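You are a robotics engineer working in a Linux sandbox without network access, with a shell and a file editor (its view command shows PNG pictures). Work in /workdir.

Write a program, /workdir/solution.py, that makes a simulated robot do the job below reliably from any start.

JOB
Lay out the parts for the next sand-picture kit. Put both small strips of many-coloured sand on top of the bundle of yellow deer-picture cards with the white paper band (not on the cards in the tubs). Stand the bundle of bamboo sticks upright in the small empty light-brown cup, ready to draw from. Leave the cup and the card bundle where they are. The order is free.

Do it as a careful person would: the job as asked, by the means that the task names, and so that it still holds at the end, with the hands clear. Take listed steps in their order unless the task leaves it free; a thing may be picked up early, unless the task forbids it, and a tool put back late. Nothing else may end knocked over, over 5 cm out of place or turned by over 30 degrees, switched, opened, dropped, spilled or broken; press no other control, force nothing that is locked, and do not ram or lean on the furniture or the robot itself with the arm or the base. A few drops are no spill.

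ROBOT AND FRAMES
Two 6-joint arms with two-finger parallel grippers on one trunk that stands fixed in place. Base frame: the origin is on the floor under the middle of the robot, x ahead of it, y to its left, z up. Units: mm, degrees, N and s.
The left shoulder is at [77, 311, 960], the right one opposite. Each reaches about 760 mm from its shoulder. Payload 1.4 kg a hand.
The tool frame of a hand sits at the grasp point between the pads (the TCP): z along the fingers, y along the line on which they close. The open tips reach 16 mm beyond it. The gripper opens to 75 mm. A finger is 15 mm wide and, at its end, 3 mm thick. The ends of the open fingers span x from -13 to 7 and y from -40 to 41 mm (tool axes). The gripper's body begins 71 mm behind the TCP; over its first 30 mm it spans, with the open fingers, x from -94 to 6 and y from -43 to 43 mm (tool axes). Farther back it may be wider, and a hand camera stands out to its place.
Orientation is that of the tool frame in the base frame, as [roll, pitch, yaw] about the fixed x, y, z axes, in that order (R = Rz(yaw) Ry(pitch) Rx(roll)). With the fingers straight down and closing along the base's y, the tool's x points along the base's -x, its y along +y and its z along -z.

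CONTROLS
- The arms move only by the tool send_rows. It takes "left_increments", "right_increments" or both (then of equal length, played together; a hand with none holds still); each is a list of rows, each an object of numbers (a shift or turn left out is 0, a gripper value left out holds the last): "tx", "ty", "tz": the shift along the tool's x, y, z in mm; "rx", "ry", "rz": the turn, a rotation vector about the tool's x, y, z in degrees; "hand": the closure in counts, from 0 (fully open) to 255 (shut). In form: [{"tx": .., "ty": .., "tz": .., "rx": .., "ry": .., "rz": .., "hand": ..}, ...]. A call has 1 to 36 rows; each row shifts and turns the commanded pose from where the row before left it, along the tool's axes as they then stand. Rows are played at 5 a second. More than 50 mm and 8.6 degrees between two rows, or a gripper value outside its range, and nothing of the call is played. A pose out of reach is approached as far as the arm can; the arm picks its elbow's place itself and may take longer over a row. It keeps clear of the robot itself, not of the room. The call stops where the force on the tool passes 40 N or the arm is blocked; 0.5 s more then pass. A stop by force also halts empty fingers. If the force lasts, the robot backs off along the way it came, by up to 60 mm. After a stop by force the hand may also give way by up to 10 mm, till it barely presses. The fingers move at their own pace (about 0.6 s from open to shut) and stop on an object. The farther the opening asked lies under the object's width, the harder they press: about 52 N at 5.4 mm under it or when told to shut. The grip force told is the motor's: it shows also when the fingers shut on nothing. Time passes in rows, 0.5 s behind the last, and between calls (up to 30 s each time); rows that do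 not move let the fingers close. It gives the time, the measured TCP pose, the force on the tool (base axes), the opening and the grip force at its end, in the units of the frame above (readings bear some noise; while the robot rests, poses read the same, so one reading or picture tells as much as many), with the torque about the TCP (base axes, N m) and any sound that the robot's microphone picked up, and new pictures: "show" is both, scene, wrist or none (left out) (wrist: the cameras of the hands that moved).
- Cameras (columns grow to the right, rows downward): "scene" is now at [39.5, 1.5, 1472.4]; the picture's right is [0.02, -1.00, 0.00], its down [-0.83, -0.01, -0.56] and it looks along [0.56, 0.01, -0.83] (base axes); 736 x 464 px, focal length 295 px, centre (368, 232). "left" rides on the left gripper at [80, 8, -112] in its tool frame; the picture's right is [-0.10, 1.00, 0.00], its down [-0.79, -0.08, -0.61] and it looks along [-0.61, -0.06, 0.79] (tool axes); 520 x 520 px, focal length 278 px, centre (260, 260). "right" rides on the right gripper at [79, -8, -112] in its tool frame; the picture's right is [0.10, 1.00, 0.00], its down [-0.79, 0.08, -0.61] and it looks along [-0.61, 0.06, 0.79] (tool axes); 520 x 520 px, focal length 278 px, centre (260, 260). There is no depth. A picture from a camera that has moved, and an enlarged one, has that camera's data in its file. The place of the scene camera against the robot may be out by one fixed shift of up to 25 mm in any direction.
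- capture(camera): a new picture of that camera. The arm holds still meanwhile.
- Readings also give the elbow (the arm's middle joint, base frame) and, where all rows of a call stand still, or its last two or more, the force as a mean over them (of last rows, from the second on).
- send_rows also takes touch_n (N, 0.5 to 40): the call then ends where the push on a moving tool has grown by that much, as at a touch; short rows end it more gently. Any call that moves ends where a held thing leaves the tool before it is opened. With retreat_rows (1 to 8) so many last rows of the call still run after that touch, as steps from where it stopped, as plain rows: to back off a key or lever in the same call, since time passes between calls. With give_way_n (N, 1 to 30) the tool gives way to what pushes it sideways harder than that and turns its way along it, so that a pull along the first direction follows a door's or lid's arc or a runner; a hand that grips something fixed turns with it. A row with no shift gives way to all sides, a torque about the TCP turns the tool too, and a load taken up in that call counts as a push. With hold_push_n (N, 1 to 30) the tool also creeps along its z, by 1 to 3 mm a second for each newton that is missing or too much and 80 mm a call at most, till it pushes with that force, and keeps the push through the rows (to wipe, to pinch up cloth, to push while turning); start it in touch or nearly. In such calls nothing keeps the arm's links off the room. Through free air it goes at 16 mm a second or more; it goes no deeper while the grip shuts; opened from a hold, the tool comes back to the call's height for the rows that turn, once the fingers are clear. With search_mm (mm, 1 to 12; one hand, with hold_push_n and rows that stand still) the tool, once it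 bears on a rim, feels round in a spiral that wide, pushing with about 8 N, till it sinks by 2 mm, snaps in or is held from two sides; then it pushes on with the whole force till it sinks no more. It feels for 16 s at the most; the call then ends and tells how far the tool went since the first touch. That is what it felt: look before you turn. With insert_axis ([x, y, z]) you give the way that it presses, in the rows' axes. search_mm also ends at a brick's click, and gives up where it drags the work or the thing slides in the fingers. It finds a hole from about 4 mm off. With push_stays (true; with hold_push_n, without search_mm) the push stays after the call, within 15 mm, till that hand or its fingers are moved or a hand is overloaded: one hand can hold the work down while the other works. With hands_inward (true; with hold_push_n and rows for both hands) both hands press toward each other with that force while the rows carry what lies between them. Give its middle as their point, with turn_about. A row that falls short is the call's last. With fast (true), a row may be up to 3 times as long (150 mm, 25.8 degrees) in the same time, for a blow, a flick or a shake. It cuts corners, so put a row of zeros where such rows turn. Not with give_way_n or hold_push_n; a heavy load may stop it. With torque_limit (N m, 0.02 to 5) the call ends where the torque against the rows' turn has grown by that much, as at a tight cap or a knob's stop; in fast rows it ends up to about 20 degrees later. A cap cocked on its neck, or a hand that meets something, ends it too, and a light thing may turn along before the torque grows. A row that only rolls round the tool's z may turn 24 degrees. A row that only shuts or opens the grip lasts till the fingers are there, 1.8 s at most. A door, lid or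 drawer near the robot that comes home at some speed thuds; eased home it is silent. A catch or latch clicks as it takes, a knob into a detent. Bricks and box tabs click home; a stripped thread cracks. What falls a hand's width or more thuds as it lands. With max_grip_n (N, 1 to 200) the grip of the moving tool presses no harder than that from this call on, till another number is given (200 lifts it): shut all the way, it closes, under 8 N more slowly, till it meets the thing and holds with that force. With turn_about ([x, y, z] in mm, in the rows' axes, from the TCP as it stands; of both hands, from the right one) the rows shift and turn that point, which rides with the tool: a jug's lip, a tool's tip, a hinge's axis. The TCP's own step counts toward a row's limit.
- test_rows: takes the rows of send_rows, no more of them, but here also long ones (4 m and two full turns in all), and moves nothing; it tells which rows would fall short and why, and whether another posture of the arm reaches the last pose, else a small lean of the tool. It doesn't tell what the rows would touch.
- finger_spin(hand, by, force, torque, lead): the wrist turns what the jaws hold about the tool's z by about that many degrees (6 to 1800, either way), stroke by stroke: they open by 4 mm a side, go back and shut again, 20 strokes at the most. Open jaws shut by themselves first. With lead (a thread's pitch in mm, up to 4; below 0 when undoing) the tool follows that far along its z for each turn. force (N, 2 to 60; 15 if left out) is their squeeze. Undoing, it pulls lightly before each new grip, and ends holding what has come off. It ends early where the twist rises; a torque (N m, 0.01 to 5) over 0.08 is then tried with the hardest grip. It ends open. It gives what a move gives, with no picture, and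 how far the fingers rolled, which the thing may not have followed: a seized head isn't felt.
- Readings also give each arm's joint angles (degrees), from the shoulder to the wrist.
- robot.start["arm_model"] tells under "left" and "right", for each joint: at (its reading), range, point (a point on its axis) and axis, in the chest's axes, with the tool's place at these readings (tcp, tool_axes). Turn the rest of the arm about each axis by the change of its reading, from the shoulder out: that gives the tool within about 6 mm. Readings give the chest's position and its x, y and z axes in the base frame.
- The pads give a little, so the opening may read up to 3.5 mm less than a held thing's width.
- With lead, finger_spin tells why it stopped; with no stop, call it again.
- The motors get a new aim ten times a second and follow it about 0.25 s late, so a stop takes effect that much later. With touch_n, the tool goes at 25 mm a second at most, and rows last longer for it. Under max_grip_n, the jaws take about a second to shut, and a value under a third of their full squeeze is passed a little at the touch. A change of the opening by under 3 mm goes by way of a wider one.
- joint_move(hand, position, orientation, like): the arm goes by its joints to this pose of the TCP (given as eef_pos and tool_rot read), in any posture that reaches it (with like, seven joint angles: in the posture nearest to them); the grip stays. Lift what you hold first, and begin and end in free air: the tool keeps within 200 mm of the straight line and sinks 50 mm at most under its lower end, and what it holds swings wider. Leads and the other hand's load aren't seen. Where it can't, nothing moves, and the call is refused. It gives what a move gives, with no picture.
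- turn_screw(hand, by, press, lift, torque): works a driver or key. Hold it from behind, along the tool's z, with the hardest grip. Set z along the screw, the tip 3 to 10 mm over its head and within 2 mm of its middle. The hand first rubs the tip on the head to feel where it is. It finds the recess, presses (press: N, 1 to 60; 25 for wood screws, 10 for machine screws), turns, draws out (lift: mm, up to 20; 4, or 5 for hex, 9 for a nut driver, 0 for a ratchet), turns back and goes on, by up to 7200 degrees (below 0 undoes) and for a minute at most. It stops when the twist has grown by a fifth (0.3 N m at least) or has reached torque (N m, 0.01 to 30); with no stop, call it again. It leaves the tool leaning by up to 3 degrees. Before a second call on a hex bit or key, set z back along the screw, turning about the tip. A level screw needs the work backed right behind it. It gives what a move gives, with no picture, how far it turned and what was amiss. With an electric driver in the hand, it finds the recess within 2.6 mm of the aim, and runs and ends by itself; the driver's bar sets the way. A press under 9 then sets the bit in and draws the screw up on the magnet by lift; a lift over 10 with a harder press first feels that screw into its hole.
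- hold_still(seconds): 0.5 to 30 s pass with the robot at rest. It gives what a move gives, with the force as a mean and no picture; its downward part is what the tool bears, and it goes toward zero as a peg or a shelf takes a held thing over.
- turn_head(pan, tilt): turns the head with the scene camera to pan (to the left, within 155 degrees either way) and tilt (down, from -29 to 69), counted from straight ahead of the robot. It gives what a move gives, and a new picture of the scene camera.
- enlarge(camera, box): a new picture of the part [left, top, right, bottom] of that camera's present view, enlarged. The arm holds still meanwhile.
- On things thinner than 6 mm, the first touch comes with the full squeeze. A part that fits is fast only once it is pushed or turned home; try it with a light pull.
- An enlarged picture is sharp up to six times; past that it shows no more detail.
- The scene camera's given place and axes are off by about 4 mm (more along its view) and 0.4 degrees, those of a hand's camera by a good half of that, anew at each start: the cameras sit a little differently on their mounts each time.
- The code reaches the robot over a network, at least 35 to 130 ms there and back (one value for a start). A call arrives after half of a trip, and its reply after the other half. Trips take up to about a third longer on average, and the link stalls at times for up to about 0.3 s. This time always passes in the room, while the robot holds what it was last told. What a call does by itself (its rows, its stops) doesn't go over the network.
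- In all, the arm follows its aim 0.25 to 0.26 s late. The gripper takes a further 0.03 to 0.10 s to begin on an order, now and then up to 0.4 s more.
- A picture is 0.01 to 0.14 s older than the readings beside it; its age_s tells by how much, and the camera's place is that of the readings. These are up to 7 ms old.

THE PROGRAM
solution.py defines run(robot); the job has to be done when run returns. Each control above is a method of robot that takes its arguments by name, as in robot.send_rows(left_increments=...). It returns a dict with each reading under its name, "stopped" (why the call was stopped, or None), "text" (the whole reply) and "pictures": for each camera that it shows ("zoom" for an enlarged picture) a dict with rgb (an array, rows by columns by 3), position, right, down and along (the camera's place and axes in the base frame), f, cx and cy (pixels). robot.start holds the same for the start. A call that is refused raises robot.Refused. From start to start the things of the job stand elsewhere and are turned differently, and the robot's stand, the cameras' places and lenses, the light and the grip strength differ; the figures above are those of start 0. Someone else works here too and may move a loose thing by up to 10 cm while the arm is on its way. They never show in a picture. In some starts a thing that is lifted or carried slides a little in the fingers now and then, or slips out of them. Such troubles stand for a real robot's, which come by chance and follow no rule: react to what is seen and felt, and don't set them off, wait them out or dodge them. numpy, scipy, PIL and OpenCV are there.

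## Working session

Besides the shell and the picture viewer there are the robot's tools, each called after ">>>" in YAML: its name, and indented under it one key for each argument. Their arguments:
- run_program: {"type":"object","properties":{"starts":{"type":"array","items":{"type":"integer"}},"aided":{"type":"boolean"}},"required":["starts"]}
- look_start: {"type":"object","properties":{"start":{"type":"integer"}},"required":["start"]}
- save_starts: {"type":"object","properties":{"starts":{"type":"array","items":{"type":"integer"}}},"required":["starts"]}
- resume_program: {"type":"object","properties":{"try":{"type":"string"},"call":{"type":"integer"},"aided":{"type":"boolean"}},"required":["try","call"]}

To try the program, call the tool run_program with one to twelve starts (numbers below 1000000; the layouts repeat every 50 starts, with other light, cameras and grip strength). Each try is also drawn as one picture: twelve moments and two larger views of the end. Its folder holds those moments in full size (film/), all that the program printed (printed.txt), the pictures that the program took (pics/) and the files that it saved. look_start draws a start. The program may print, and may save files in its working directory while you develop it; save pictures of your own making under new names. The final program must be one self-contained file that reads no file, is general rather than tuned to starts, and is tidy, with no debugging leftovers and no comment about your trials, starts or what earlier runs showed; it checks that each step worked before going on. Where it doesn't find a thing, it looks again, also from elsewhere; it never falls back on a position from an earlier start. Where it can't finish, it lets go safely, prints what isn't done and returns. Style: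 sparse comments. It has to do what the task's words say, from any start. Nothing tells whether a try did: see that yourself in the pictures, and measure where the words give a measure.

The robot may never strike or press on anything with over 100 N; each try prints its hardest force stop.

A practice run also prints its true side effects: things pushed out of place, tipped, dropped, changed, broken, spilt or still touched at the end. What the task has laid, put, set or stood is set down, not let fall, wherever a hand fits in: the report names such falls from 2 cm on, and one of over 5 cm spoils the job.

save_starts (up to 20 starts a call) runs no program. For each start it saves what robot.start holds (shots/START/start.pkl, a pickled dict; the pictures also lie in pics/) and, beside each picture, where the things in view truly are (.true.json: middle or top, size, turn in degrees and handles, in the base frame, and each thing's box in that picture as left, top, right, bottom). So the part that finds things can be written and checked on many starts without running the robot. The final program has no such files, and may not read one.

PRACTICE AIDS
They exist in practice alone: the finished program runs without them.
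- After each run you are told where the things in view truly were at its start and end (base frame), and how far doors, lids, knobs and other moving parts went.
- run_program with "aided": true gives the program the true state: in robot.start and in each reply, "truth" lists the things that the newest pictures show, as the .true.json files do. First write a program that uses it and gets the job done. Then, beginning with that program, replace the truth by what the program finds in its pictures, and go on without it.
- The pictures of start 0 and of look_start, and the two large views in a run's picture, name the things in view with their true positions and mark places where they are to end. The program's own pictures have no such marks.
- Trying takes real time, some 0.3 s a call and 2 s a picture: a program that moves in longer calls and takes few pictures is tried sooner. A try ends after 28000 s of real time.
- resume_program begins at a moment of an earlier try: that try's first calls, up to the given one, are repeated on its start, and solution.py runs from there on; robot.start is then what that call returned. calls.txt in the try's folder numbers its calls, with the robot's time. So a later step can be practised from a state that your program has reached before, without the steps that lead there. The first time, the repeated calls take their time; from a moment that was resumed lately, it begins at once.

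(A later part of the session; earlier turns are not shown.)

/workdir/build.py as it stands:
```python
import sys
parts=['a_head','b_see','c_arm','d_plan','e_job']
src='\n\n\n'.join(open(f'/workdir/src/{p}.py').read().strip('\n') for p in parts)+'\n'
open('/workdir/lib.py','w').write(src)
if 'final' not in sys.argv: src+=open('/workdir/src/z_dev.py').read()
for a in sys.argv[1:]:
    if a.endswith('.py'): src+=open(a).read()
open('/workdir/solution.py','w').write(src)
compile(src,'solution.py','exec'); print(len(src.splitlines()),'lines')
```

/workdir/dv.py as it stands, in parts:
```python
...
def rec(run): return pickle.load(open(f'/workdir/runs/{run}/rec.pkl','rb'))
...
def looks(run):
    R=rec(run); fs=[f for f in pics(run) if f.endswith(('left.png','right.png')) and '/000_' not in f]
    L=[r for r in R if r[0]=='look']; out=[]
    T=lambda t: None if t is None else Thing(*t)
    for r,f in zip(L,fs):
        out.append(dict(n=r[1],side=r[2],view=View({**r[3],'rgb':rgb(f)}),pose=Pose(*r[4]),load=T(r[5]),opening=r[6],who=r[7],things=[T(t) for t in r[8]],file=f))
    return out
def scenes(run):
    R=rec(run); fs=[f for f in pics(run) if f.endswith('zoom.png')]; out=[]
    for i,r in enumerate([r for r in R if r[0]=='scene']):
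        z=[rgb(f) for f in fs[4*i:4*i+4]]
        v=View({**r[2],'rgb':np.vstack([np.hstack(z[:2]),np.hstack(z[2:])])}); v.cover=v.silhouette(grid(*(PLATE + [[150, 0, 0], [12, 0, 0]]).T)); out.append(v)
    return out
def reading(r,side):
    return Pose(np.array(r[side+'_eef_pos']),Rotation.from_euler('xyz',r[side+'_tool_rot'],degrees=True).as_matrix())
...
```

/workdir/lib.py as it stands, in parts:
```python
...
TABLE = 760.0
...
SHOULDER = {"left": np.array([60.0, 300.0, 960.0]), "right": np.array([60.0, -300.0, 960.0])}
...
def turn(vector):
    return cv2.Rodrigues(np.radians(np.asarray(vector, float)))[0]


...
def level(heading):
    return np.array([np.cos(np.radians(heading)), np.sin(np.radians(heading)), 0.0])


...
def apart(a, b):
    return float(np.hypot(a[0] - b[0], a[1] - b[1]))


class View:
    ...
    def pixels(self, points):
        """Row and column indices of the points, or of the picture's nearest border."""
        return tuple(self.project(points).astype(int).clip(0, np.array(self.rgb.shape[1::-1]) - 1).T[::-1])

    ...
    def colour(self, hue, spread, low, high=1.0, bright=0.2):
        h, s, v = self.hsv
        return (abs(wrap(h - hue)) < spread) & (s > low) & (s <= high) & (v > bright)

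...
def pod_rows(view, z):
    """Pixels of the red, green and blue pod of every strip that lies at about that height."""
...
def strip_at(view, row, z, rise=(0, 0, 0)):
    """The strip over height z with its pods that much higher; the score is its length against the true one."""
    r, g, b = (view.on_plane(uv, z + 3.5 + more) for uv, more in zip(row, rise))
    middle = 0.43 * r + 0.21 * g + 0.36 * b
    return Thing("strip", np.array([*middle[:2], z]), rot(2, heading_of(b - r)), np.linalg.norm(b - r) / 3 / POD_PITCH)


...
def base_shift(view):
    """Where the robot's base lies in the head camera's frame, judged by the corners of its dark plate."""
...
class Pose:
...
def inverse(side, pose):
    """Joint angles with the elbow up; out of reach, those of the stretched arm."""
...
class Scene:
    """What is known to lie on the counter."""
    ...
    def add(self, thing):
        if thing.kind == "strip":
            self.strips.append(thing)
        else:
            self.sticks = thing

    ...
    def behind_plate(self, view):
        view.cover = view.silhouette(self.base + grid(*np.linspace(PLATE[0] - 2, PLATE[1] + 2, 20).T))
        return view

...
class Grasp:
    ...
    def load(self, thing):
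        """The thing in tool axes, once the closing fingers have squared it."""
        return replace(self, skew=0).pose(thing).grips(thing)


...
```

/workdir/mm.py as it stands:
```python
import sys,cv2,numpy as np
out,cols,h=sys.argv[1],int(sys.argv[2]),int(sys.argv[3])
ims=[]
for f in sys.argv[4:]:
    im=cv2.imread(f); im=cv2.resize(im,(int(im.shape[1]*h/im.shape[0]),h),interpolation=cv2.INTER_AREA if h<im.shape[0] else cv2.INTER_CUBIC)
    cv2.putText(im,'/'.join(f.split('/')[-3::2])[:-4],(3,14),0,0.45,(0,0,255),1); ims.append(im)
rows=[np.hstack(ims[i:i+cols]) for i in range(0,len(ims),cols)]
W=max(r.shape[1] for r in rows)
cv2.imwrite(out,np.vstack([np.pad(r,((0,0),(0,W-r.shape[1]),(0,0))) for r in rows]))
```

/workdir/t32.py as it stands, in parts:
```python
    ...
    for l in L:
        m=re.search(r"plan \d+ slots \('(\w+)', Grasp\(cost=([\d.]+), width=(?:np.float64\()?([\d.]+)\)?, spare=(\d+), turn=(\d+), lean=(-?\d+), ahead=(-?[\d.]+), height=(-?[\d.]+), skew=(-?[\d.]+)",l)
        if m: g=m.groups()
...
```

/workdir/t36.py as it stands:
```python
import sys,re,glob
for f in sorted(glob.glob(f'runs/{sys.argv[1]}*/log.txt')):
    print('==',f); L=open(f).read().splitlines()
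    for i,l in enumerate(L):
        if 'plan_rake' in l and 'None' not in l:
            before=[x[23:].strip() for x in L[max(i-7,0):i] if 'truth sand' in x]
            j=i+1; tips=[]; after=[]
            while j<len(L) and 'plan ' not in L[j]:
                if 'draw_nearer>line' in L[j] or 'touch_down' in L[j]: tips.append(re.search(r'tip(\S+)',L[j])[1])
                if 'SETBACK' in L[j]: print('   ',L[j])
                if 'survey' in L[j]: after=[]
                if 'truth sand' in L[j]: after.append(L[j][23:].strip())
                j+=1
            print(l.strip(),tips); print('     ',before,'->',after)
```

>>> run_program:
  starts: [91,92,67,70,72,84,87,57,60,145]
  aided: true

```text
start 91: the program ran to its end; ended at 202 s after 121 calls; force stops 0; side effects: none; picture: runs/039_start91/film.png
truly, at the start (base frame, mm): sand strip middle [543.0, 157.0, 763.0], turned 128.0 degrees; card bundle middle [300.0, 3.0, 770.0], turned -171.0 degrees; sand strip middle [673.0, 5.0, 763.0], turned -54.0 degrees; stick bundle middle [430.0, -398.0, 792.0], turned -111.0 degrees; stick cup top [437.0, -86.0, 764.0], turned 95.0 degrees; stick cup middle [437.0, -86.0, 784.0], turned 95.0 degrees; green mat middle [548.0, 486.0, 761.0]; small usb plug middle [396.0, 777.0, 763.0], turned -30.0 degrees
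truly, at the end (base frame, mm): sand strip middle [271.0, 2.0, 783.0], turned 98.0 degrees; card bundle middle [300.0, 3.0, 770.0], turned -171.0 degrees; sand strip middle [310.0, 10.0, 783.0], turned -82.0 degrees; stick bundle middle [436.0, -88.0, 796.0], turned -66.0 degrees; stick cup top [437.0, -86.0, 764.0], turned 95.0 degrees

start 92: the program ran to its end; ended at 244 s after 150 calls; force stops 0; side effects: none; picture: runs/039_start92/film.png
truly, at the start (base frame, mm): sand strip middle [595.0, 45.0, 763.0], turned -155.0 degrees; card bundle middle [451.0, -2.0, 770.0], turned -56.0 degrees; sand strip middle [694.0, -39.0, 763.0], turned 92.0 degrees; stick bundle middle [415.0, -525.0, 792.0], turned 90.0 degrees; stick cup top [498.0, -229.0, 764.0], turned -68.0 degrees; stick cup middle [498.0, -229.0, 784.0], turned -68.0 degrees; green mat middle [598.0, 386.0, 761.0]; small usb plug middle [446.0, 677.0, 763.0], turned -30.0 degrees; top stock drawer middle [490.0, -220.0, 614.0], slid to 0.0 (shut 0.0, open 475.0)
truly, at the end (base frame, mm): sand strip middle [459.0, -21.0, 783.0], turned -146.0 degrees; card bundle middle [451.0, -2.0, 770.0], turned -56.0 degrees; sand strip middle [439.0, 16.0, 783.0], turned 34.0 degrees; stick bundle middle [497.0, -228.0, 796.0], turned 135.0 degrees; stick cup top [498.0, -229.0, 764.0], turned -68.0 degrees
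truly, parts that move: top stock drawer slides from 0 (shut) to 475 (open) mm: 0 at the start, 0 to 0 on the way, 0 at the end; second stock drawer slides from 0 (shut) to 475 (open) mm: 0 at the start, 0 to 0 on the way, 0 at the end

start 67: the program ran to its end; ended at 151 s after 100 calls; force stops 0; side effects: none; picture: runs/039_start67/film.png
truly, at the start (base frame, mm): sand strip middle [625.0, 285.0, 763.0], turned 75.0 degrees; card bundle middle [399.0, 257.0, 770.0], turned 174.0 degrees; sand strip middle [674.0, 2.0, 763.0], turned -35.0 degrees; stick bundle middle [451.0, -321.0, 792.0], turned 30.0 degrees; stick cup top [509.0, -111.0, 764.0], turned -170.0 degrees; stick cup middle [509.0, -111.0, 784.0], turned -170.0 degrees
truly, at the end (base frame, mm): sand strip middle [420.0, 257.0, 783.0], turned 85.0 degrees; card bundle middle [399.0, 257.0, 770.0], turned 174.0 degrees; sand strip middle [371.0, 260.0, 783.0], turned -81.0 degrees; stick bundle middle [508.0, -112.0, 796.0], turned 60.0 degrees; stick cup top [509.0, -111.0, 764.0], turned -170.0 degrees
truly, parts that move: top stock drawer slides from 0 (shut) to 475 (open) mm: 0 at the start, 0 to 0 on the way, 0 at the end; second stock drawer slides from 0 (shut) to 475 (open) mm: 0 at the start, 0 to 0 on the way, 0 at the end

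start 70: the program ran to its end; ended at 149 s after 94 calls; force stops 0; side effects: none; picture: runs/039_start70/film.png
truly, at the start (base frame, mm): sand strip middle [684.0, 34.0, 763.0], turned 149.0 degrees; card bundle middle [344.0, -80.0, 770.0], turned 104.0 degrees; sand strip middle [515.0, -178.0, 763.0], turned -23.0 degrees; stick bundle middle [482.0, -323.0, 792.0], turned 148.0 degrees; stick cup top [443.0, -246.0, 764.0], turned 67.0 degrees; stick cup middle [443.0, -246.0, 784.0], turned 67.0 degrees; green mat middle [598.0, 436.0, 761.0]; small usb plug middle [446.0, 727.0, 763.0], turned -30.0 degrees; top stock drawer middle [490.0, -170.0, 614.0], slid to 0.0 (shut 0.0, open 475.0)
truly, at the end (base frame, mm): sand strip middle [338.0, -56.0, 783.0], turned 44.0 degrees; card bundle middle [344.0, -80.0, 770.0], turned 104.0 degrees; sand strip middle [347.0, -106.0, 783.0], turned 14.0 degrees; stick bundle middle [443.0, -245.0, 796.0], turned 163.0 degrees; stick cup top [443.0, -246.0, 764.0], turned 67.0 degrees
truly, parts that move: top stock drawer slides from 0 (shut) to 475 (open) mm: 0 at the start, 0 to 0 on the way, 0 at the end; second stock drawer slides from 0 (shut) to 475 (open) mm: 0 at the start, 0 to 0 on the way, 0 at the end

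start 72: the program ran to its end; ended at 281 s after 169 calls; force stops 0; side effects: none; picture: runs/039_start72/film.png
truly, at the start (base frame, mm): sand strip middle [622.0, 98.0, 763.0], turned 120.0 degrees; card bundle middle [381.0, -60.0, 770.0], turned -96.0 degrees; sand strip middle [654.0, 6.0, 763.0], turned -89.0 degrees; stick bundle middle [357.0, -450.0, 792.0], turned 94.0 degrees; stick cup top [389.0, -203.0, 764.0], turned 164.0 degrees; stick cup middle [389.0, -203.0, 784.0], turned 164.0 degrees; green mat middle [548.0, 436.0, 761.0]; small usb plug middle [396.0, 727.0, 763.0], turned -30.0 degrees
truly, at the end (base frame, mm): sand strip middle [382.0, -38.0, 783.0], turned 174.0 degrees; card bundle middle [381.0, -60.0, 770.0], turned -96.0 degrees; sand strip middle [379.0, -88.0, 783.0], turned 174.0 degrees; stick bundle middle [390.0, -203.0, 796.0], turned 149.0 degrees; stick cup top [389.0, -203.0, 764.0], turned 164.0 degrees
Trying again: the left arm did not get there: held up.

start 84: the program ran to its end; ended at 206 s after 123 calls; force stops 0; side effects: none; picture: runs/039_start84/film.png
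truly, at the start (base frame, mm): sand strip middle [460.0, 24.0, 763.0], turned -109.0 degrees; card bundle middle [326.0, 97.0, 770.0], turned -101.0 degrees; sand strip middle [662.0, -86.0, 763.0], turned 68.0 degrees; stick bundle middle [369.0, -215.0, 792.0], turned 136.0 degrees; stick cup top [335.0, -100.0, 764.0], turned 34.0 degrees; stick cup middle [335.0, -100.0, 784.0], turned 34.0 degrees; green mat middle [548.0, 436.0, 761.0]; small usb plug middle [396.0, 727.0, 763.0], turned -30.0 degrees; top stock drawer middle [440.0, -170.0, 614.0], slid to 0.0 (shut 0.0, open 475.0)
truly, at the end (base frame, mm): sand strip middle [327.0, 127.0, 783.0], turned -11.0 degrees; card bundle middle [326.0, 97.0, 770.0], turned -101.0 degrees; sand strip middle [320.0, 74.0, 783.0], turned 138.0 degrees; stick bundle middle [334.0, -99.0, 796.0], turned 151.0 degrees; stick cup top [335.0, -100.0, 764.0], turned 34.0 degrees
truly, parts that move: top stock drawer slides from 0 (shut) to 475 (open) mm: 0 at the start, 0 to 0 on the way, 0 at the end

start 87: the program ran to its end; ended at 151 s after 95 calls; force stops 0; side effects: none; picture: runs/039_start87/film.png
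truly, at the start (base frame, mm): sand strip middle [632.0, 90.0, 763.0], turned 154.0 degrees; card bundle middle [466.0, 142.0, 770.0], turned -43.0 degrees; sand strip middle [665.0, -87.0, 763.0], turned 45.0 degrees; stick bundle middle [404.0, -377.0, 792.0], turned 69.0 degrees; stick cup top [496.0, -173.0, 764.0], turned 31.0 degrees; stick cup middle [496.0, -173.0, 784.0], turned 31.0 degrees; green mat middle [598.0, 436.0, 761.0]; small usb plug middle [446.0, 727.0, 763.0], turned -30.0 degrees; top stock drawer middle [490.0, -170.0, 614.0], slid to 0.0 (shut 0.0, open 475.0)
truly, at the end (base frame, mm): sand strip middle [449.0, 154.0, 783.0], turned -133.0 degrees; card bundle middle [466.0, 142.0, 770.0], turned -43.0 degrees; sand strip middle [487.0, 124.0, 783.0], turned 47.0 degrees; stick bundle middle [495.0, -172.0, 796.0], turned 99.0 degrees; stick cup top [496.0, -173.0, 764.0], turned 31.0 degrees
truly, parts that move: top stock drawer slides from 0 (shut) to 475 (open) mm: 0 at the start, 0 to 0 on the way, 0 at the end; second stock drawer slides from 0 (shut) to 475 (open) mm: 0 at the start, 0 to 0 on the way, 0 at the end

start 57: the program ran to its end; ended at 169 s after 102 calls; force stops 0; side effects: none; picture: runs/039_start57/film.png
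truly, at the start (base frame, mm): sand strip middle [669.0, 97.0, 763.0], turned 150.0 degrees; card bundle middle [410.0, 42.0, 770.0], turned 159.0 degrees; sand strip middle [519.0, -7.0, 763.0], turned -1.0 degrees; stick bundle middle [441.0, -228.0, 792.0], turned 65.0 degrees; stick cup top [499.0, -122.0, 764.0], turned 19.0 degrees; stick cup middle [499.0, -122.0, 784.0], turned 19.0 degrees; green mat middle [598.0, 436.0, 761.0]; small usb plug middle [446.0, 727.0, 763.0], turned -30.0 degrees; top stock drawer middle [490.0, -170.0, 614.0], slid to 0.0 (shut 0.0, open 475.0)
truly, at the end (base frame, mm): sand strip middle [425.0, 37.0, 783.0], turned 69.0 degrees; card bundle middle [410.0, 42.0, 770.0], turned 159.0 degrees; sand strip middle [383.0, 48.0, 783.0], turned 69.0 degrees; stick bundle middle [496.0, -123.0, 796.0], turned 65.0 degrees; stick cup top [499.0, -122.0, 764.0], turned 19.0 degrees
truly, parts that move: top stock drawer slides from 0 (shut) to 475 (open) mm: 0 at the start, 0 to 0 on the way, 0 at the end; second stock drawer slides from 0 (shut) to 475 (open) mm: 0 at the start, 0 to 0 on the way, 0 at the end

start 60: the program ran to its end; ended at 156 s after 92 calls; force stops 0; side effects: none; picture: runs/039_start60/film.png
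truly, at the start (base frame, mm): sand strip middle [525.0, 253.0, 763.0], turned -102.0 degrees; card bundle middle [392.0, 94.0, 770.0], turned 140.0 degrees; sand strip middle [620.0, -49.0, 763.0], turned 10.0 degrees; stick bundle middle [334.0, -199.0, 792.0], turned -171.0 degrees; stick cup top [346.0, -93.0, 764.0], turned -109.0 degrees; stick cup middle [346.0, -93.0, 784.0], turned -109.0 degrees; green mat middle [548.0, 436.0, 761.0]; small usb plug middle [396.0, 727.0, 763.0], turned -30.0 degrees
truly, at the end (base frame, mm): sand strip middle [370.0, 112.0, 783.0], turned 50.0 degrees; card bundle middle [392.0, 94.0, 770.0], turned 140.0 degrees; sand strip middle [401.0, 85.0, 783.0], turned 49.0 degrees; stick bundle middle [346.0, -91.0, 796.0], turned -156.0 degrees; stick cup top [346.0, -93.0, 764.0], turned -109.0 degrees

start 145: the program ran to its end; ended at 290 s after 174 calls; force stops 0; side effects: none; picture: runs/039_start145/film.png
truly, at the start (base frame, mm): sand strip middle [681.0, 251.0, 763.0], turned 83.0 degrees; card bundle middle [479.0, 174.0, 770.0], turned 60.0 degrees; sand strip middle [775.0, 152.0, 763.0], turned -42.0 degrees; stick bundle middle [443.0, -268.0, 792.0], turned 167.0 degrees; stick cup top [568.0, -134.0, 764.0], turned -58.0 degrees; stick cup middle [568.0, -134.0, 784.0], turned -58.0 degrees
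truly, at the end (base frame, mm): sand strip middle [493.0, 196.0, 783.0], turned 150.0 degrees; card bundle middle [479.0, 174.0, 770.0], turned 60.0 degrees; sand strip middle [470.0, 164.0, 783.0], turned -31.0 degrees; stick bundle middle [569.0, -135.0, 796.0], turned -178.0 degrees; stick cup top [568.0, -134.0, 764.0], turned -58.0 degrees
truly, parts that move: top stock drawer slides from 0 (shut) to 475 (open) mm: 0 at the start, 0 to 0 on the way, 0 at the end; second stock drawer slides from 0 (shut) to 475 (open) mm: 0 at the start, 0 to 0 on the way, 0 at the end
```

```bash
cd /workdir && python3 t36.py 039 | cut -c1-240 | sed 's/np.float64//; s/Rake(bearing=//'; grep -n -B14 -A3 "SETBACK" runs/039_start72/log.txt | grep -v truth | cut -c1-220; python3 - <<'E'
from dv import *
for f in sorted(glob.glob('runs/039*')):
  for r in rec(f[5:]):
    if r[0]=='move' and (abs(r[4]).max()>3): print(f,r[1],r[2][-40:],r[3],r[4],r[5])
E
```

```text
== runs/039_start145/log.txt
plan_rake (90, turn=(42.87201551413584), lean=60, roll=-90), array([-44.2, -54.3,  -0. ])) 0.1s ['7.1', '8.2', '6.0', '6.1', '7.0', '7.4', '7.2', '7.5', '8.6']
      ['[775.0, 152.0, 763.0] -42.0 0'] -> ['[493.0, 196.0, 783.0] 150.0 0', '[741.0, 104.0, 763.0] -41.0 0']
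plan_rake (90, turn=(38.156426365720144), lean=52, roll=-90), array([-43.9, -54.5,  -0. ])) 0.1s ['7.0', '7.6', '4.0', '2.9', '3.8', '5.2', '5.4', '5.1', '5.5']
      ['[741.0, 104.0, 763.0] -41.0 0'] -> ['[493.0, 196.0, 783.0] 150.0 0', '[707.0, 55.0, 763.0] -39.0 0']
plan_rake (75, turn=(30.963872898880414), lean=44, roll=-90), array([-54.8, -43.6,  -0. ])) 0.1s ['7.9', '2.6', '2.5', '1.9', '3.4', '3.7', '3.9', '3.6', '4.2']
      ['[707.0, 55.0, 763.0] -39.0 0'] -> ['[493.0, 196.0, 783.0] 150.0 0', '[660.0, 13.0, 763.0] -40.0 0']
== runs/039_start57/log.txt
== runs/039_start60/log.txt
== runs/039_start67/log.txt
== runs/039_start70/log.txt
== runs/039_start72/log.txt
      !! SETBACK in move the left arm did not get there: held up
plan_rake (90, turn=(77.16509657831651), lean=40, roll=-90), array([-69.9,  -2.9,  -0. ])) 0.2s ['11.8', '10.1', '4.8', '2.9', '2.4']
      ['[654.0, 6.0, 763.0] -89.0 0'] -> ['[622.0, 98.0, 763.0] 120.0 0', '[647.0, 6.0, 763.0] -88.0 0']
plan_rake (90, turn=(98.8877984060068), lean=40, roll=90), array([-69.9,  -4.1,  -0. ])) 0.2s ['8.9', '7.9', '6.2', '2.3', '1.3', '2.6', '3.2', '4.3', '5.2', '5.0']
      ['[647.0, 6.0, 763.0] -88.0 0'] -> ['[382.0, -38.0, 783.0] 174.0 0', '[589.0, 4.0, 763.0] -89.0 0']
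plan_rake (90, turn=(74.49932120192223), lean=28, roll=-90), array([-69.9,  -2.7,  -0. ])) 0.3s ['10.7', '9.9', '7.3', '1.9', '1.8', '2.8', '3.2', '3.1', '2.7', '3.0']
      ['[589.0, 4.0, 763.0] -89.0 0'] -> ['[382.0, -38.0, 783.0] 174.0 0', '[524.0, 2.0, 763.0] -91.0 0']
== runs/039_start84/log.txt
plan_rake (270, turn=(-65.97641506381146), lean=36, roll=90), array([-65.9,  23.5,  -0. ])) 0.2s ['10.0', '6.9', '0.4', '0.2', '1.2', '1.4', '1.9', '1.8', '2.1']
      ['[662.0, -86.0, 763.0] 68.0 0'] -> ['[327.0, 127.0, 783.0] -11.0 0', '[605.0, -65.0, 763.0] 67.0 0']
== runs/039_start87/log.txt
== runs/039_start91/log.txt
plan_rake (90, turn=(39.7753257246591), lean=44, roll=-90), array([-54.6, -43.7,  -0. ])) 0.1s ['8.5', '8.3', '2.4', '0.2', '0.2', '2.1', '2.7', '2.4', '3.5', '3.5']
      ['[673.0, 5.0, 763.0] -54.0 0'] -> ['[271.0, 2.0, 783.0] 98.0 0', '[625.0, -36.0, 763.0] -50.0 0']
== runs/039_start92/log.txt
plan_rake (270, turn=(-87.12806038610779), lean=48, roll=90), array([-69.8,  -4.6,  -0. ])) 0.2s ['5.6', '4.3', '3.0', '5.8', '6.1', '6.9', '6.9', '7.3']
      ['[694.0, -39.0, 763.0] 92.0 0'] -> ['[459.0, -21.0, 783.0] -146.0 0', '[636.0, -45.0, 763.0] 92.0 0']
plan_rake (270, turn=(-86.25057510577315), lean=32, roll=90), array([-69.8,  -5.4,  -0. ])) 0.2s ['7.0', '7.1', '7.1', '2.6', '2.3', '3.9', '3.7', '4.4', '4.5', '4.5']
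      ['[636.0, -45.0, 763.0] 92.0 0'] -> ['[459.0, -21.0, 783.0] -146.0 0', '[574.0, -46.0, 763.0] 86.0 0']
80- 42 look#4 o0.3 aligned=True off[-0.1  0.2 -0.6 -2.7  1.2  1.3  2.7 11.2  1.3] p[677.5  14.2 818.7] shift[-0.9  4.   0.1] n1 0.1s
81-     find_strips ['strip [669.7   8.9 760. ] h-88 z[  0.   0. 100.] sc1.00 seen1.00', 'strip [638.2 100.6 760. ] h120 z[  0.   0. 100.] sc1.01 seen1.00']
82- 43 t76 l bring>draw_nearer>settle>line            via0 p[679.7   9.7 791.4] err[-2.6 -0.4  1.2] tip19.1 F[-7.8  3.9  1.8] o0.3
83- 44 t77 l bring>draw_nearer>settle>line            via0 p[681.1  10.6 791.4] err[-1.2  0.5  1.2] tip19.1 F[ 1.3 -1.   1.4] o0.3
84- 45 t78 l bring>draw_nearer>touch_down>lower>line  via0 p[681.7   9.9 784.1] err[-0.6 -0.2  2.7] tip11.8 F[-4.6  3.   0.9] o0.3
85- 46 t79 l bring>draw_nearer>touch_down>lower>line  via0 p[682.7   8.9 782.2] err[ 0.4 -1.2  4.1] tip10.1 F[ 0.9 -0.3  1.5] o0.3
86- 47 t80 l bring>draw_nearer>touch_down>lower>line  via0 p[682.3  10.1 777.1] err[ 0.  -0.  -1.1] tip4.8 F[ 6.9 -4.3 -1. ] o0.3
87-     lowered to -1.1
88- 48 t80 l bring>draw_nearer>touch_down>line        via0 p[683.4   8.6 775.2] err[ 1.  -1.5  3. ] tip2.9 F[-0.9  1.   1. ] o0.3
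89- 49 t82 l bring>draw_nearer>touch_down>line        via0 p[685.6   7.3 774.6] err[ 2.2 -1.4  6.9] tip2.4 F[-0.6  0.1  3.1] o0.3
90:  !! SETBACK in move the left arm did not get there: held up
91- 52 t91 l survey>park>travel                       via0 p[  47.   541.3 1039.6] err[ 1.4 -0.6  0.2] tip262.8 F[-0.1  4.6  3.1] o0.3
runs/039_start145 50 work>bring>take>lift [-2.6  0.6 -3.1] [-0.  -1.5  2.9 -3.   0.1 -0. ] [-3.7 67.8 43.  33.4  1.9 -0.3]
```

```bash
cd /workdir && python3 - <<'E'
from dv import *
R=rec('039_start72')
for r in R:
    if r[0]=='call' and 47<=r[1]<=51:
        print(r[1],r[2],{k:(len(v) if isinstance(v,list) else v) for k,v in r[3].items()}); print('   ',r[4]['left_eef_pos'],r[4]['left_joint angles'],r[4]['left_ft_force'],r[4]['stopped'])
        if r[1]==50: print(r[3],r[4]['text'][:600])
# joint shortfall during all rakes
for f in sorted(glob.glob('runs/03[89]*')):
  for r in rec(f[5:]):
    if r[0]=='move' and r[2].endswith('draw_nearer>line'): print(f[5:],r[1],r[3],r[4],r[5]) if abs(r[4]).max()>2.2 else None
E
```

```text
47 send_rows {'left_increments': 1}
    [672.7, 7.8, 766.2] [24.3, 80.0, 0.0, 34.3, 29.8, 99.9, 101.9] [6.9, -4.3, -1.0] None
48 send_rows {'left_increments': 1}
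    [673.8, 6.3, 764.2] [24.4, 80.4, 0.0, 34.0, 29.5, 99.9, 102.0] [-0.9, 1.0, 1.0] None
49 send_rows {'left_increments': 3}
    [676.1, 4.9, 763.5] [24.4, 81.6, 0.0, 32.1, 29.8, 99.9, 102.0] [-0.6, 0.1, 3.1] None
50 send_rows {'left_increments': 5}
    [675.8, 1.1, 781.2] [24.8, 74.0, 0.0, 46.6, 18.1, 100.2, 103.1] [7.0, -2.6, 0.4] None
{'left_increments': [{'tx': 0.7200339993056198, 'ty': -3.5636585587404324, 'tz': -2.8718147857562184, 'rx': 0.3287656151988226, 'ry': 0.0461474725835724, 'rz': -0.09039480531669493}, {'tx': 1.4377178449563537, 'ty': -7.101932708797478, 'tz': -5.7754742124920595, 'rx': 0.657101239524476, 'ry': 0.0943034486271409, 'rz': -0.18228884633673478}, {'tx': 1.5967921719827693, 'ty': -4.726483096757811, 'tz': -5.228057271256887, 'rx': 0.5598570686571055, 'ry': 0.08054109035184624, 'rz': -0.15488727223407284}, {'tx': 1.6496490169988283, 'ty': 8.651479389633927, 'tz': -2.8461410577038104, 'rx': 0.012277978190622471, 'ry': -0.009710573523058916, 'rz': 0.009434105308586018}, {'tx': 0.45471090294641203, 'ty': 4.279073611751992, 'tz': -1.7245598547437464, 'rx': 0.0057687860541602255, 'ry': -0.004143309210674748, 'rz': 0.0041129919860954}]} clock: 83.2
left_eef_pos: [675.8, 1.1, 781.2]
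left_tool_rot: [-137.7, -1.1, -98.3]
left_ft_force: [7.0, -2.6, 0.4]
left_wrist_torque: [-0.05, -0.07, -0.03]
left_opening: 0.3
left_grip_force: 44.0
left_joint angles: [24.8, 74.0, 0.0, 46.6, 18.1, 100.2, 103.1]
left_elbow: [308.3, 186.9, 1030.9]
right_eef_pos: [39.3, -516.0, 1037.0]
right_tool_rot: [-179.5, 10.1, 85.0]
right_ft_force: [0.2, -1.2, 0.0]
right_wrist_torque: [0.0, -0.01, -0.01]
right_opening: 41.4
right_grip_force: 0.0
right_joint angles: [-95.1, -10.2, 0.0, 99.8, 80.2, 90.5, -0.1]
right_elbow: [62.0, -272.5, 1220.9]
left joints allo
51 joint_move {'hand': 'left', 'position': 3, 'orientation': 3, 'like': 7}
    [675.6, 2.6, 779.1] [24.7, 74.2, 0.0, 46.8, 17.9, 100.2, 103.1] [-0.9, -0.3, -0.8] None
```

```bash
cd /workdir && python3 - <<'E'
from dv import *
R=rec('039_start72')
for r in R:
    if r[0]=='call' and r[1]==50: print(r[4]['text'][600:])
C={r[1]:r for r in R if r[0]=='call'}
# commanded pose relative to the reading at call 44, by adding up the rows
cmd=reading(C[44][4],'left')
for n in range(45,51):
    for x in C[n][3]['left_increments']:
        g=lambda *k:np.array([x.get(i,0) for i in k])
        cmd=Pose(cmd.p+cmd.R@g('tx','ty','tz'),cmd.R@turn(g('rx','ry','rz')))
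        print('     row',cmd.p,inverse('left',cmd))
    P=reading(C[n][4],'left'); print(n,'read',P.p,inverse('left',P),C[n][4]['clock'])
E
```

```text
w a turn about the tool's z of: [30.0, -10.0]
chest position: [-0.1, 0.1, 960.0]
chest axes: [[1.0, 0.0, 0.0001], [0.0, 1.0, 0.0], [-0.0001, 0.0, 1.0]]
head pan, tilt: [0.0, 61.9]
     row [672.    6.6 782.7] [ -24.4   76.9   37.2   29.4   -9.9 -102. ]
     row [672.8   6.3 776.2] [ -24.4   78.    36.6   28.9   -9.9 -102. ]
     row [673.2   6.1 772.9] [ -24.4   78.5   36.3   28.6   -9.9 -101.9]
45 read [672.1   7.6 773.1] [ -24.4   78.5   36.    29.5   -9.9 -102. ] 78.1
     row [672.8   6.8 768.4] [ -24.4   79.    36.2   28.4  -10.  -101.9]
46 read [673.2   6.6 771.2] [ -24.4   78.6   36.4   28.4  -10.  -102. ] 78.9
     row [671.5   8.1 766.4] [ -24.4   79.2   35.9   29.1   -9.9 -101.8]
47 read [672.7   7.8 766.2] [ -24.3   79.8   34.6   29.7   -9.9 -101.9] 79.7
     row [671.3   7.2 759.2] [ -24.4   80.1   35.8   28.3   -9.8 -102. ]
48 read [673.8   6.3 764.2] [ -24.4   80.7   33.5   29.8   -9.9 -102. ] 80.5
     row [672.3   6.2 761.5] [ -24.5   80.2   35.1   28.6   -9.9 -102. ]
     row [672.6   5.9 757.3] [ -24.5   80.8   34.9   28.2   -9.9 -102. ]
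     row [672.5   5.9 754.6] [ -24.5   81.1   34.9   27.9   -9.9 -102. ]
49 read [676.1   4.9 763.5] [ -24.4   81.5   32.3   29.6   -9.9 -102.1] 81.7
     row [673.5   5.  759. ] [ -24.5   80.8   34.8   28.    -9.9 -102.1]
     row [675.3   3.1 767.9] [ -24.6   80.    34.7   28.2  -10.  -102.3]
     row [675.5   1.4 774.9] [ -24.8   78.8   35.9   27.6  -10.2 -102.5]
     row [666.9   1.1 771.7] [ -25.2   75.5   43.5   23.4  -10.4 -102.8]
     row [662.4   1.4 770.4] [ -25.4   74.    46.9   21.6  -10.5 -102.9]
50 read [675.8   1.1 781.2] [ -24.8   74.    46.7   18.   -10.3 -103.1] 83.2
```

```bash
cd /workdir && sed -n '48,52p' runs/039_start72/calls.txt | cut -c1-150; cat > solution.py <<'E'
def run(robot):
    r = robot.capture(camera="left")
    print(r["left_eef_pos"], [(t["name"], t.get("centre"), t.get("tilt")) for t in r.get("truth", [])])
    robot.enlarge(camera="left", box=[130, 130, 390, 390])
    robot.enlarge(camera="scene", box=[290, 60, 410, 180])
E
```

```text
48 80.5 s send_rows
49 81.7 s send_rows
50 83.2 s send_rows
51 84.1 s joint_move
52 90.7 s send_rows
```

>>> resume_program:
  try: "039_start72"
  call: 50
  aided: true

```text
start 72: the program crashed; ended at 83 s after 1 calls; force stops 0; side effects: sand strip is still touched; picture: runs/040_start72/film.png
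truly, at the start (base frame, mm): sand strip middle [622.0, 98.0, 763.0], turned 120.0 degrees; card bundle middle [381.0, -60.0, 770.0], turned -96.0 degrees; sand strip middle [654.0, 6.0, 763.0], turned -89.0 degrees; stick bundle middle [357.0, -450.0, 792.0], turned 94.0 degrees; stick cup top [389.0, -203.0, 764.0], turned 164.0 degrees; stick cup middle [389.0, -203.0, 784.0], turned 164.0 degrees; green mat middle [548.0, 436.0, 761.0]; small usb plug middle [396.0, 727.0, 763.0], turned -30.0 degrees
truly, at the end (base frame, mm): sand strip middle [622.0, 98.0, 763.0], turned 120.0 degrees; card bundle middle [381.0, -60.0, 770.0], turned -96.0 degrees; sand strip middle [648.0, 6.0, 763.0], turned -89.0 degrees; stick bundle middle [388.0, -205.0, 796.0], turned 148.0 degrees; stick cup top [389.0, -203.0, 764.0], turned 164.0 degrees; clear bag middle [882.0, 124.0, 829.0]; clear bag middle [882.0, 124.0, 829.0]; clear bag middle [866.0, 151.0, 830.0]; cream tub middle [825.0, -204.0, 796.0], turned -90.0 degrees; sand strip in the sealed kit middle [792.0, -227.0, 803.0], turned -90.0 degrees; pack of clear bags middle [877.0, 173.0, 781.0], turned -87.0 degrees; pack of clear bags middle [877.0, 173.0, 786.0], turned -87.0 degrees; pack of clear bags middle [877.0, 173.0, 791.0], turned -87.0 degrees; pack of clear bags middle [877.0, 173.0, 796.0], turned -87.0 degrees; pack of clear bags middle [877.0, 173.0, 801.0], turned -87.0 degrees; pack of clear bags middle [877.0, 173.0, 806.0], turned -87.0 degrees
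Traceback (most recent call last):
  File "solution.py", line 3, in run
    print(r["left_eef_pos"], [(t["name"], t.get("centre"), t.get("tilt")) for t in r.get("truth", [])])
          ~^^^^^^^^^^^^^^^^
KeyError: 'left_eef_pos'
```

```bash
cd /workdir && cat > solution.py <<'E'
def run(robot):
    robot.capture(camera="left")
    robot.enlarge(camera="scene", box=[290, 60, 410, 180])
E
python3 - <<'E'
import json,glob,numpy as np
from lib import *
seen={}
for s in range(50):
    for f in glob.glob(f'shots/{s}/pics/*.true.json'):
        T=json.load(open(f)); T=T['things'] if isinstance(T,dict) and 'things' in T else T
        for t in T:
            if 'kit' in t['name'] or 'tub' in t['name'] or 'card' in t['name'] and t['name']!='card bundle':
                c=t.get('centre') or t.get('top')
                seen.setdefault(t['name'],set()).add((round(min(apart(c,S) for S in SHOULDER.values())),*c))
for k,v in seen.items(): print(k,sorted(v)[:4],len(v))
E
```

```text
(no output)
```

>>> resume_program:
  try: "039_start72"
  call: 50
  aided: true

```text
start 72: the program ran to its end; ended at 83 s after 2 calls; force stops 0; side effects: sand strip is still touched; picture: runs/041_start72/film.png
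truly, at the start (base frame, mm): sand strip middle [622.0, 98.0, 763.0], turned 120.0 degrees; card bundle middle [381.0, -60.0, 770.0], turned -96.0 degrees; sand strip middle [654.0, 6.0, 763.0], turned -89.0 degrees; stick bundle middle [357.0, -450.0, 792.0], turned 94.0 degrees; stick cup top [389.0, -203.0, 764.0], turned 164.0 degrees; stick cup middle [389.0, -203.0, 784.0], turned 164.0 degrees; green mat middle [548.0, 436.0, 761.0]; small usb plug middle [396.0, 727.0, 763.0], turned -30.0 degrees
truly, at the end (base frame, mm): sand strip middle [622.0, 98.0, 763.0], turned 120.0 degrees; card bundle middle [381.0, -60.0, 770.0], turned -96.0 degrees; sand strip middle [648.0, 6.0, 763.0], turned -89.0 degrees; stick bundle middle [388.0, -205.0, 796.0], turned 148.0 degrees; stick cup top [389.0, -203.0, 764.0], turned 164.0 degrees; clear bag middle [882.0, 124.0, 829.0]; clear bag middle [882.0, 124.0, 829.0]; clear bag middle [866.0, 151.0, 830.0]; cream tub middle [825.0, -204.0, 796.0], turned -90.0 degrees; sand strip in the sealed kit middle [792.0, -227.0, 803.0], turned -90.0 degrees; pack of clear bags middle [877.0, 173.0, 781.0], turned -87.0 degrees; pack of clear bags middle [877.0, 173.0, 786.0], turned -87.0 degrees; pack of clear bags middle [877.0, 173.0, 791.0], turned -87.0 degrees; pack of clear bags middle [877.0, 173.0, 796.0], turned -87.0 degrees; pack of clear bags middle [877.0, 173.0, 801.0], turned -87.0 degrees; pack of clear bags middle [877.0, 173.0, 806.0], turned -87.0 degrees
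```

```bash
cd /workdir && python3 build.py; ls runs/041_start72/pics; python3 mm.py v/a.png 2 560 runs/041_start72/pics/*left.png runs/041_start72/pics/*zoom.png
```

```text
1631 lines
064_left.json
064_left.png
065_zoom.json
065_zoom.png
```

View /workdir/v/a.png

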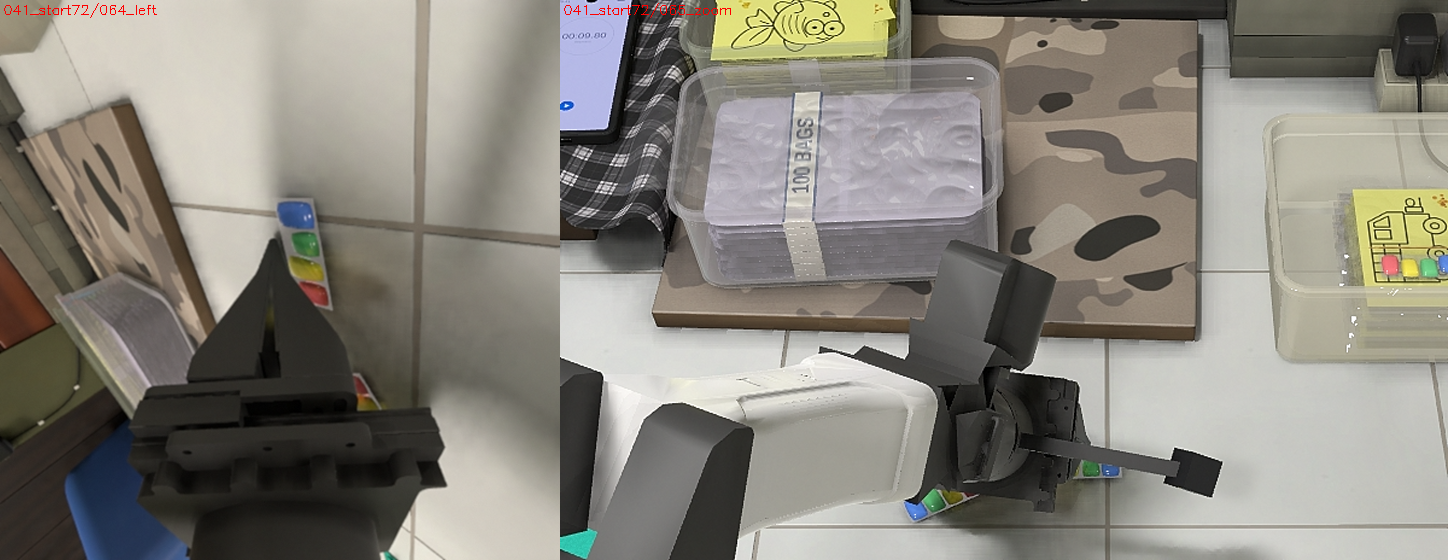

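```bash
cd /workdir && cat runs/041_start72/pics/064_left.json | head -40 | tr -d ' \n'; echo; python3 - <<'E'
from dv import *
import json
R=rec('039_start72'); C={r[1]:r for r in R if r[0]=='call'}
j=json.load(open('runs/041_start72/pics/064_left.json'))
L=C[42][4]; P=reading(L,'left'); c=L['pictures']['left']
cam=(np.array(c['position'])-P.p)@P.R; ax=P.R.T@np.stack([c['right'],c['down'],c['along']],1)
j=j.get('camera',j) if isinstance(j.get('camera'),dict) else j
A=np.stack([j['right'],j['down'],j['along']],1); Rn=A@ax.T; p=np.array(j['position'])-Rn@cam
print(p,inverse('left',Pose(p,Rn)))
E
```

```text
{"position":[581.3,-64.1,853.9],"right":[-0.7296,0.1989,-0.6543],"down":[-0.2252,0.8335,0.5045],"along":[0.6457,0.5154,-0.5634],"f":277.5,"cx":260.0,"cy":260.0,"age_s":0.024}
[671.8   3.2 773.6] [ -24.8   74.4   46.7   19.   -10.2 -103. ]
```

```bash
cd /workdir && ls -d runs/*/rec.pkl | cut -d/ -f2 | cut -d_ -f1 | uniq -c | tr '\n' ' '; cat > t43.py <<'E'
from dv import *
import lib,sys
from multiprocessing import Pool
def work(run):
    out=[]
    try: R=rec(run); S=scenes(run)
    except Exception as e: return []
    if not S: return []
    sh=base_shift(S[0]); sc=Scene(); sc.base=sh
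    views=[('H',v) for v in S[:2]]+[('W',l['view']) for l in looks(run)]
    for kind,v in views:
        if kind=='H': sc.behind_plate(v)
        lib.REACH=1100
        for row in pod_rows(v,TABLE+12):
            s=strip_at(v,row,TABLE); r=min(apart(s.foot,p) for p in SHOULDER.values())
            ring = s.foot + np.array([level(a) * [36, 20, 0] for a in range(0, 360, 15)]) @ s.axes.T
            y=v.colour(56,16,0.12)[v.pixels(ring)].mean()
            if r>700: out.append((run,kind,round(r),s.foot[:2].round(),round(y,2),round(s.score,2)))
        if kind=='H':
            for f in (find_cards,find_cup,find_sticks):
                lib.REACH=750; a=f(v); lib.REACH=790; b=f(v)
                if (a is None)!=(b is None) or a is not None and apart(a.foot,b.foot)>3: out.append((run,'DIFF',f.__name__,a and a.foot,b and b.foot))
    return out
if __name__=='__main__':
    runs={}
    for r in sorted(glob.glob('runs/0[123][0-9]_start*/rec.pkl')): runs[int(r.split('start')[1].split('/')[0])%50]=r.split('/')[1]
    print(len(runs))
    with Pool(2) as p: res=sum(p.map(work,list(runs.values())),[])
    for r in res:
        if r[1]=='DIFF' or r[2]<830: print(*r)
E
time python3 t43.py
```

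```text
      1 008       6 010      10 013      12 015       6 016       6 017       8 018       6 019      12 020       6 021       6 022       5 023       1 024      12 025       1 027       1 028      12 029       3 030       6 031      12 032       5 033       1 037       2 038      10 039 36
025_start102 H 777 [ 834. -238.] 0.92 1.05
025_start102 H 777 [ 834. -238.] 0.92 1.05
032_start154 H 815 [ 856. -127.] 0.88 1.04
032_start154 H 815 [ 856. -127.] 0.88 1.04
032_start156 H 752 [ 810. -245.] 0.88 1.04
032_start156 H 752 [ 810. -246.] 0.88 1.04
025_start101 H 757 [797. 477.] 0.79 1.05
025_start101 H 757 [796. 477.] 0.79 1.05
039_start60 H 776 [ 835. -258.] 0.92 1.05
039_start60 H 776 [ 835. -258.] 0.92 1.05
029_start112 H 763 [ 821. -246.] 0.92 1.05
029_start112 H 763 [ 821. -246.] 0.92 1.05
029_start113 H 798 [ 856. -251.] 0.96 1.04
029_start113 H 798 [ 856. -251.] 0.96 1.04
031_start115 H 794 [ 850. -223.] 0.88 1.05
031_start115 H 794 [ 850. -223.] 0.88 1.04
033_start158 H 794 [ 852. -249.] 0.92 1.05
033_start158 H 794 [ 853. -249.] 0.92 1.05
033_start159 H 785 [ 844. -262.] 0.92 1.05
033_start159 H 785 [ 844. -262.] 0.92 1.05
029_start118 H 786 [ 845. -258.] 0.92 1.05
029_start118 H 786 [ 845. -258.] 0.92 1.06
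029_start119 H 828 [ 888. -317.] 0.92 1.05
029_start119 H 828 [ 888. -317.] 0.92 1.05
029_start121 H 786 [ 842. -223.] 0.88 1.05
029_start121 H 786 [ 842. -222.] 0.92 1.06
039_start72 H 798 [ 855. -238.] 0.96 1.05
039_start72 H 798 [ 855. -237.] 0.92 1.05
029_start124 H 797 [ 855. -243.] 0.88 1.05
029_start124 H 797 [ 855. -243.] 0.88 1.06
029_start125 H 772 [ 828. -226.] 0.92 1.06
029_start125 H 772 [ 828. -226.] 0.92 1.06
025_start105 H 776 [818. 466.] 0.79 1.05
025_start105 H 776 [818. 465.] 0.79 1.05
032_start128 H 790 [ 849. -255.] 0.88 1.05
032_start128 H 790 [ 849. -255.] 0.88 1.05
039_start145 H 711 [757. 162.] 0.0 1.02
039_start145 H 711 [757. 162.] 0.0 1.02
039_start145 W 711 [757. 161.] 0.08 1.01
039_start145 W 711 [757. 161.] 0.08 0.99
039_start145 W 711 [757. 161.] 0.08 1.0
039_start145 W 711 [757. 162.] 0.0 1.07
039_start145 W 709 [754. 157.] 0.0 1.09
039_start145 W 711 [757. 161.] 0.0 1.04
039_start145 W 711 [757. 160.] 0.04 0.99
038_start99 H 817 [ 876. -276.] 0.88 1.05
038_start99 H 817 [ 876. -275.] 0.88 1.05
039_start84 H 801 [ 858. -234.] 0.88 1.05
039_start84 H 800 [ 857. -235.] 0.88 1.05
039_start84 W 810 [ 870. -296.] 0.58 1.26
039_start87 H 811 [ 869. -242.] 0.92 1.05
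039_start87 H 811 [ 869. -242.] 0.88 1.04
039_start91 H 774 [ 827. -192.] 0.92 1.05
039_start91 H 774 [ 827. -192.] 0.92 1.05
039_start92 H 825 [ 885. -305.] 0.88 1.05
039_start92 H 825 [ 885. -305.] 0.88 1.05
real	3m10.039s
user	5m34.949s
sys	0m6.993s
```

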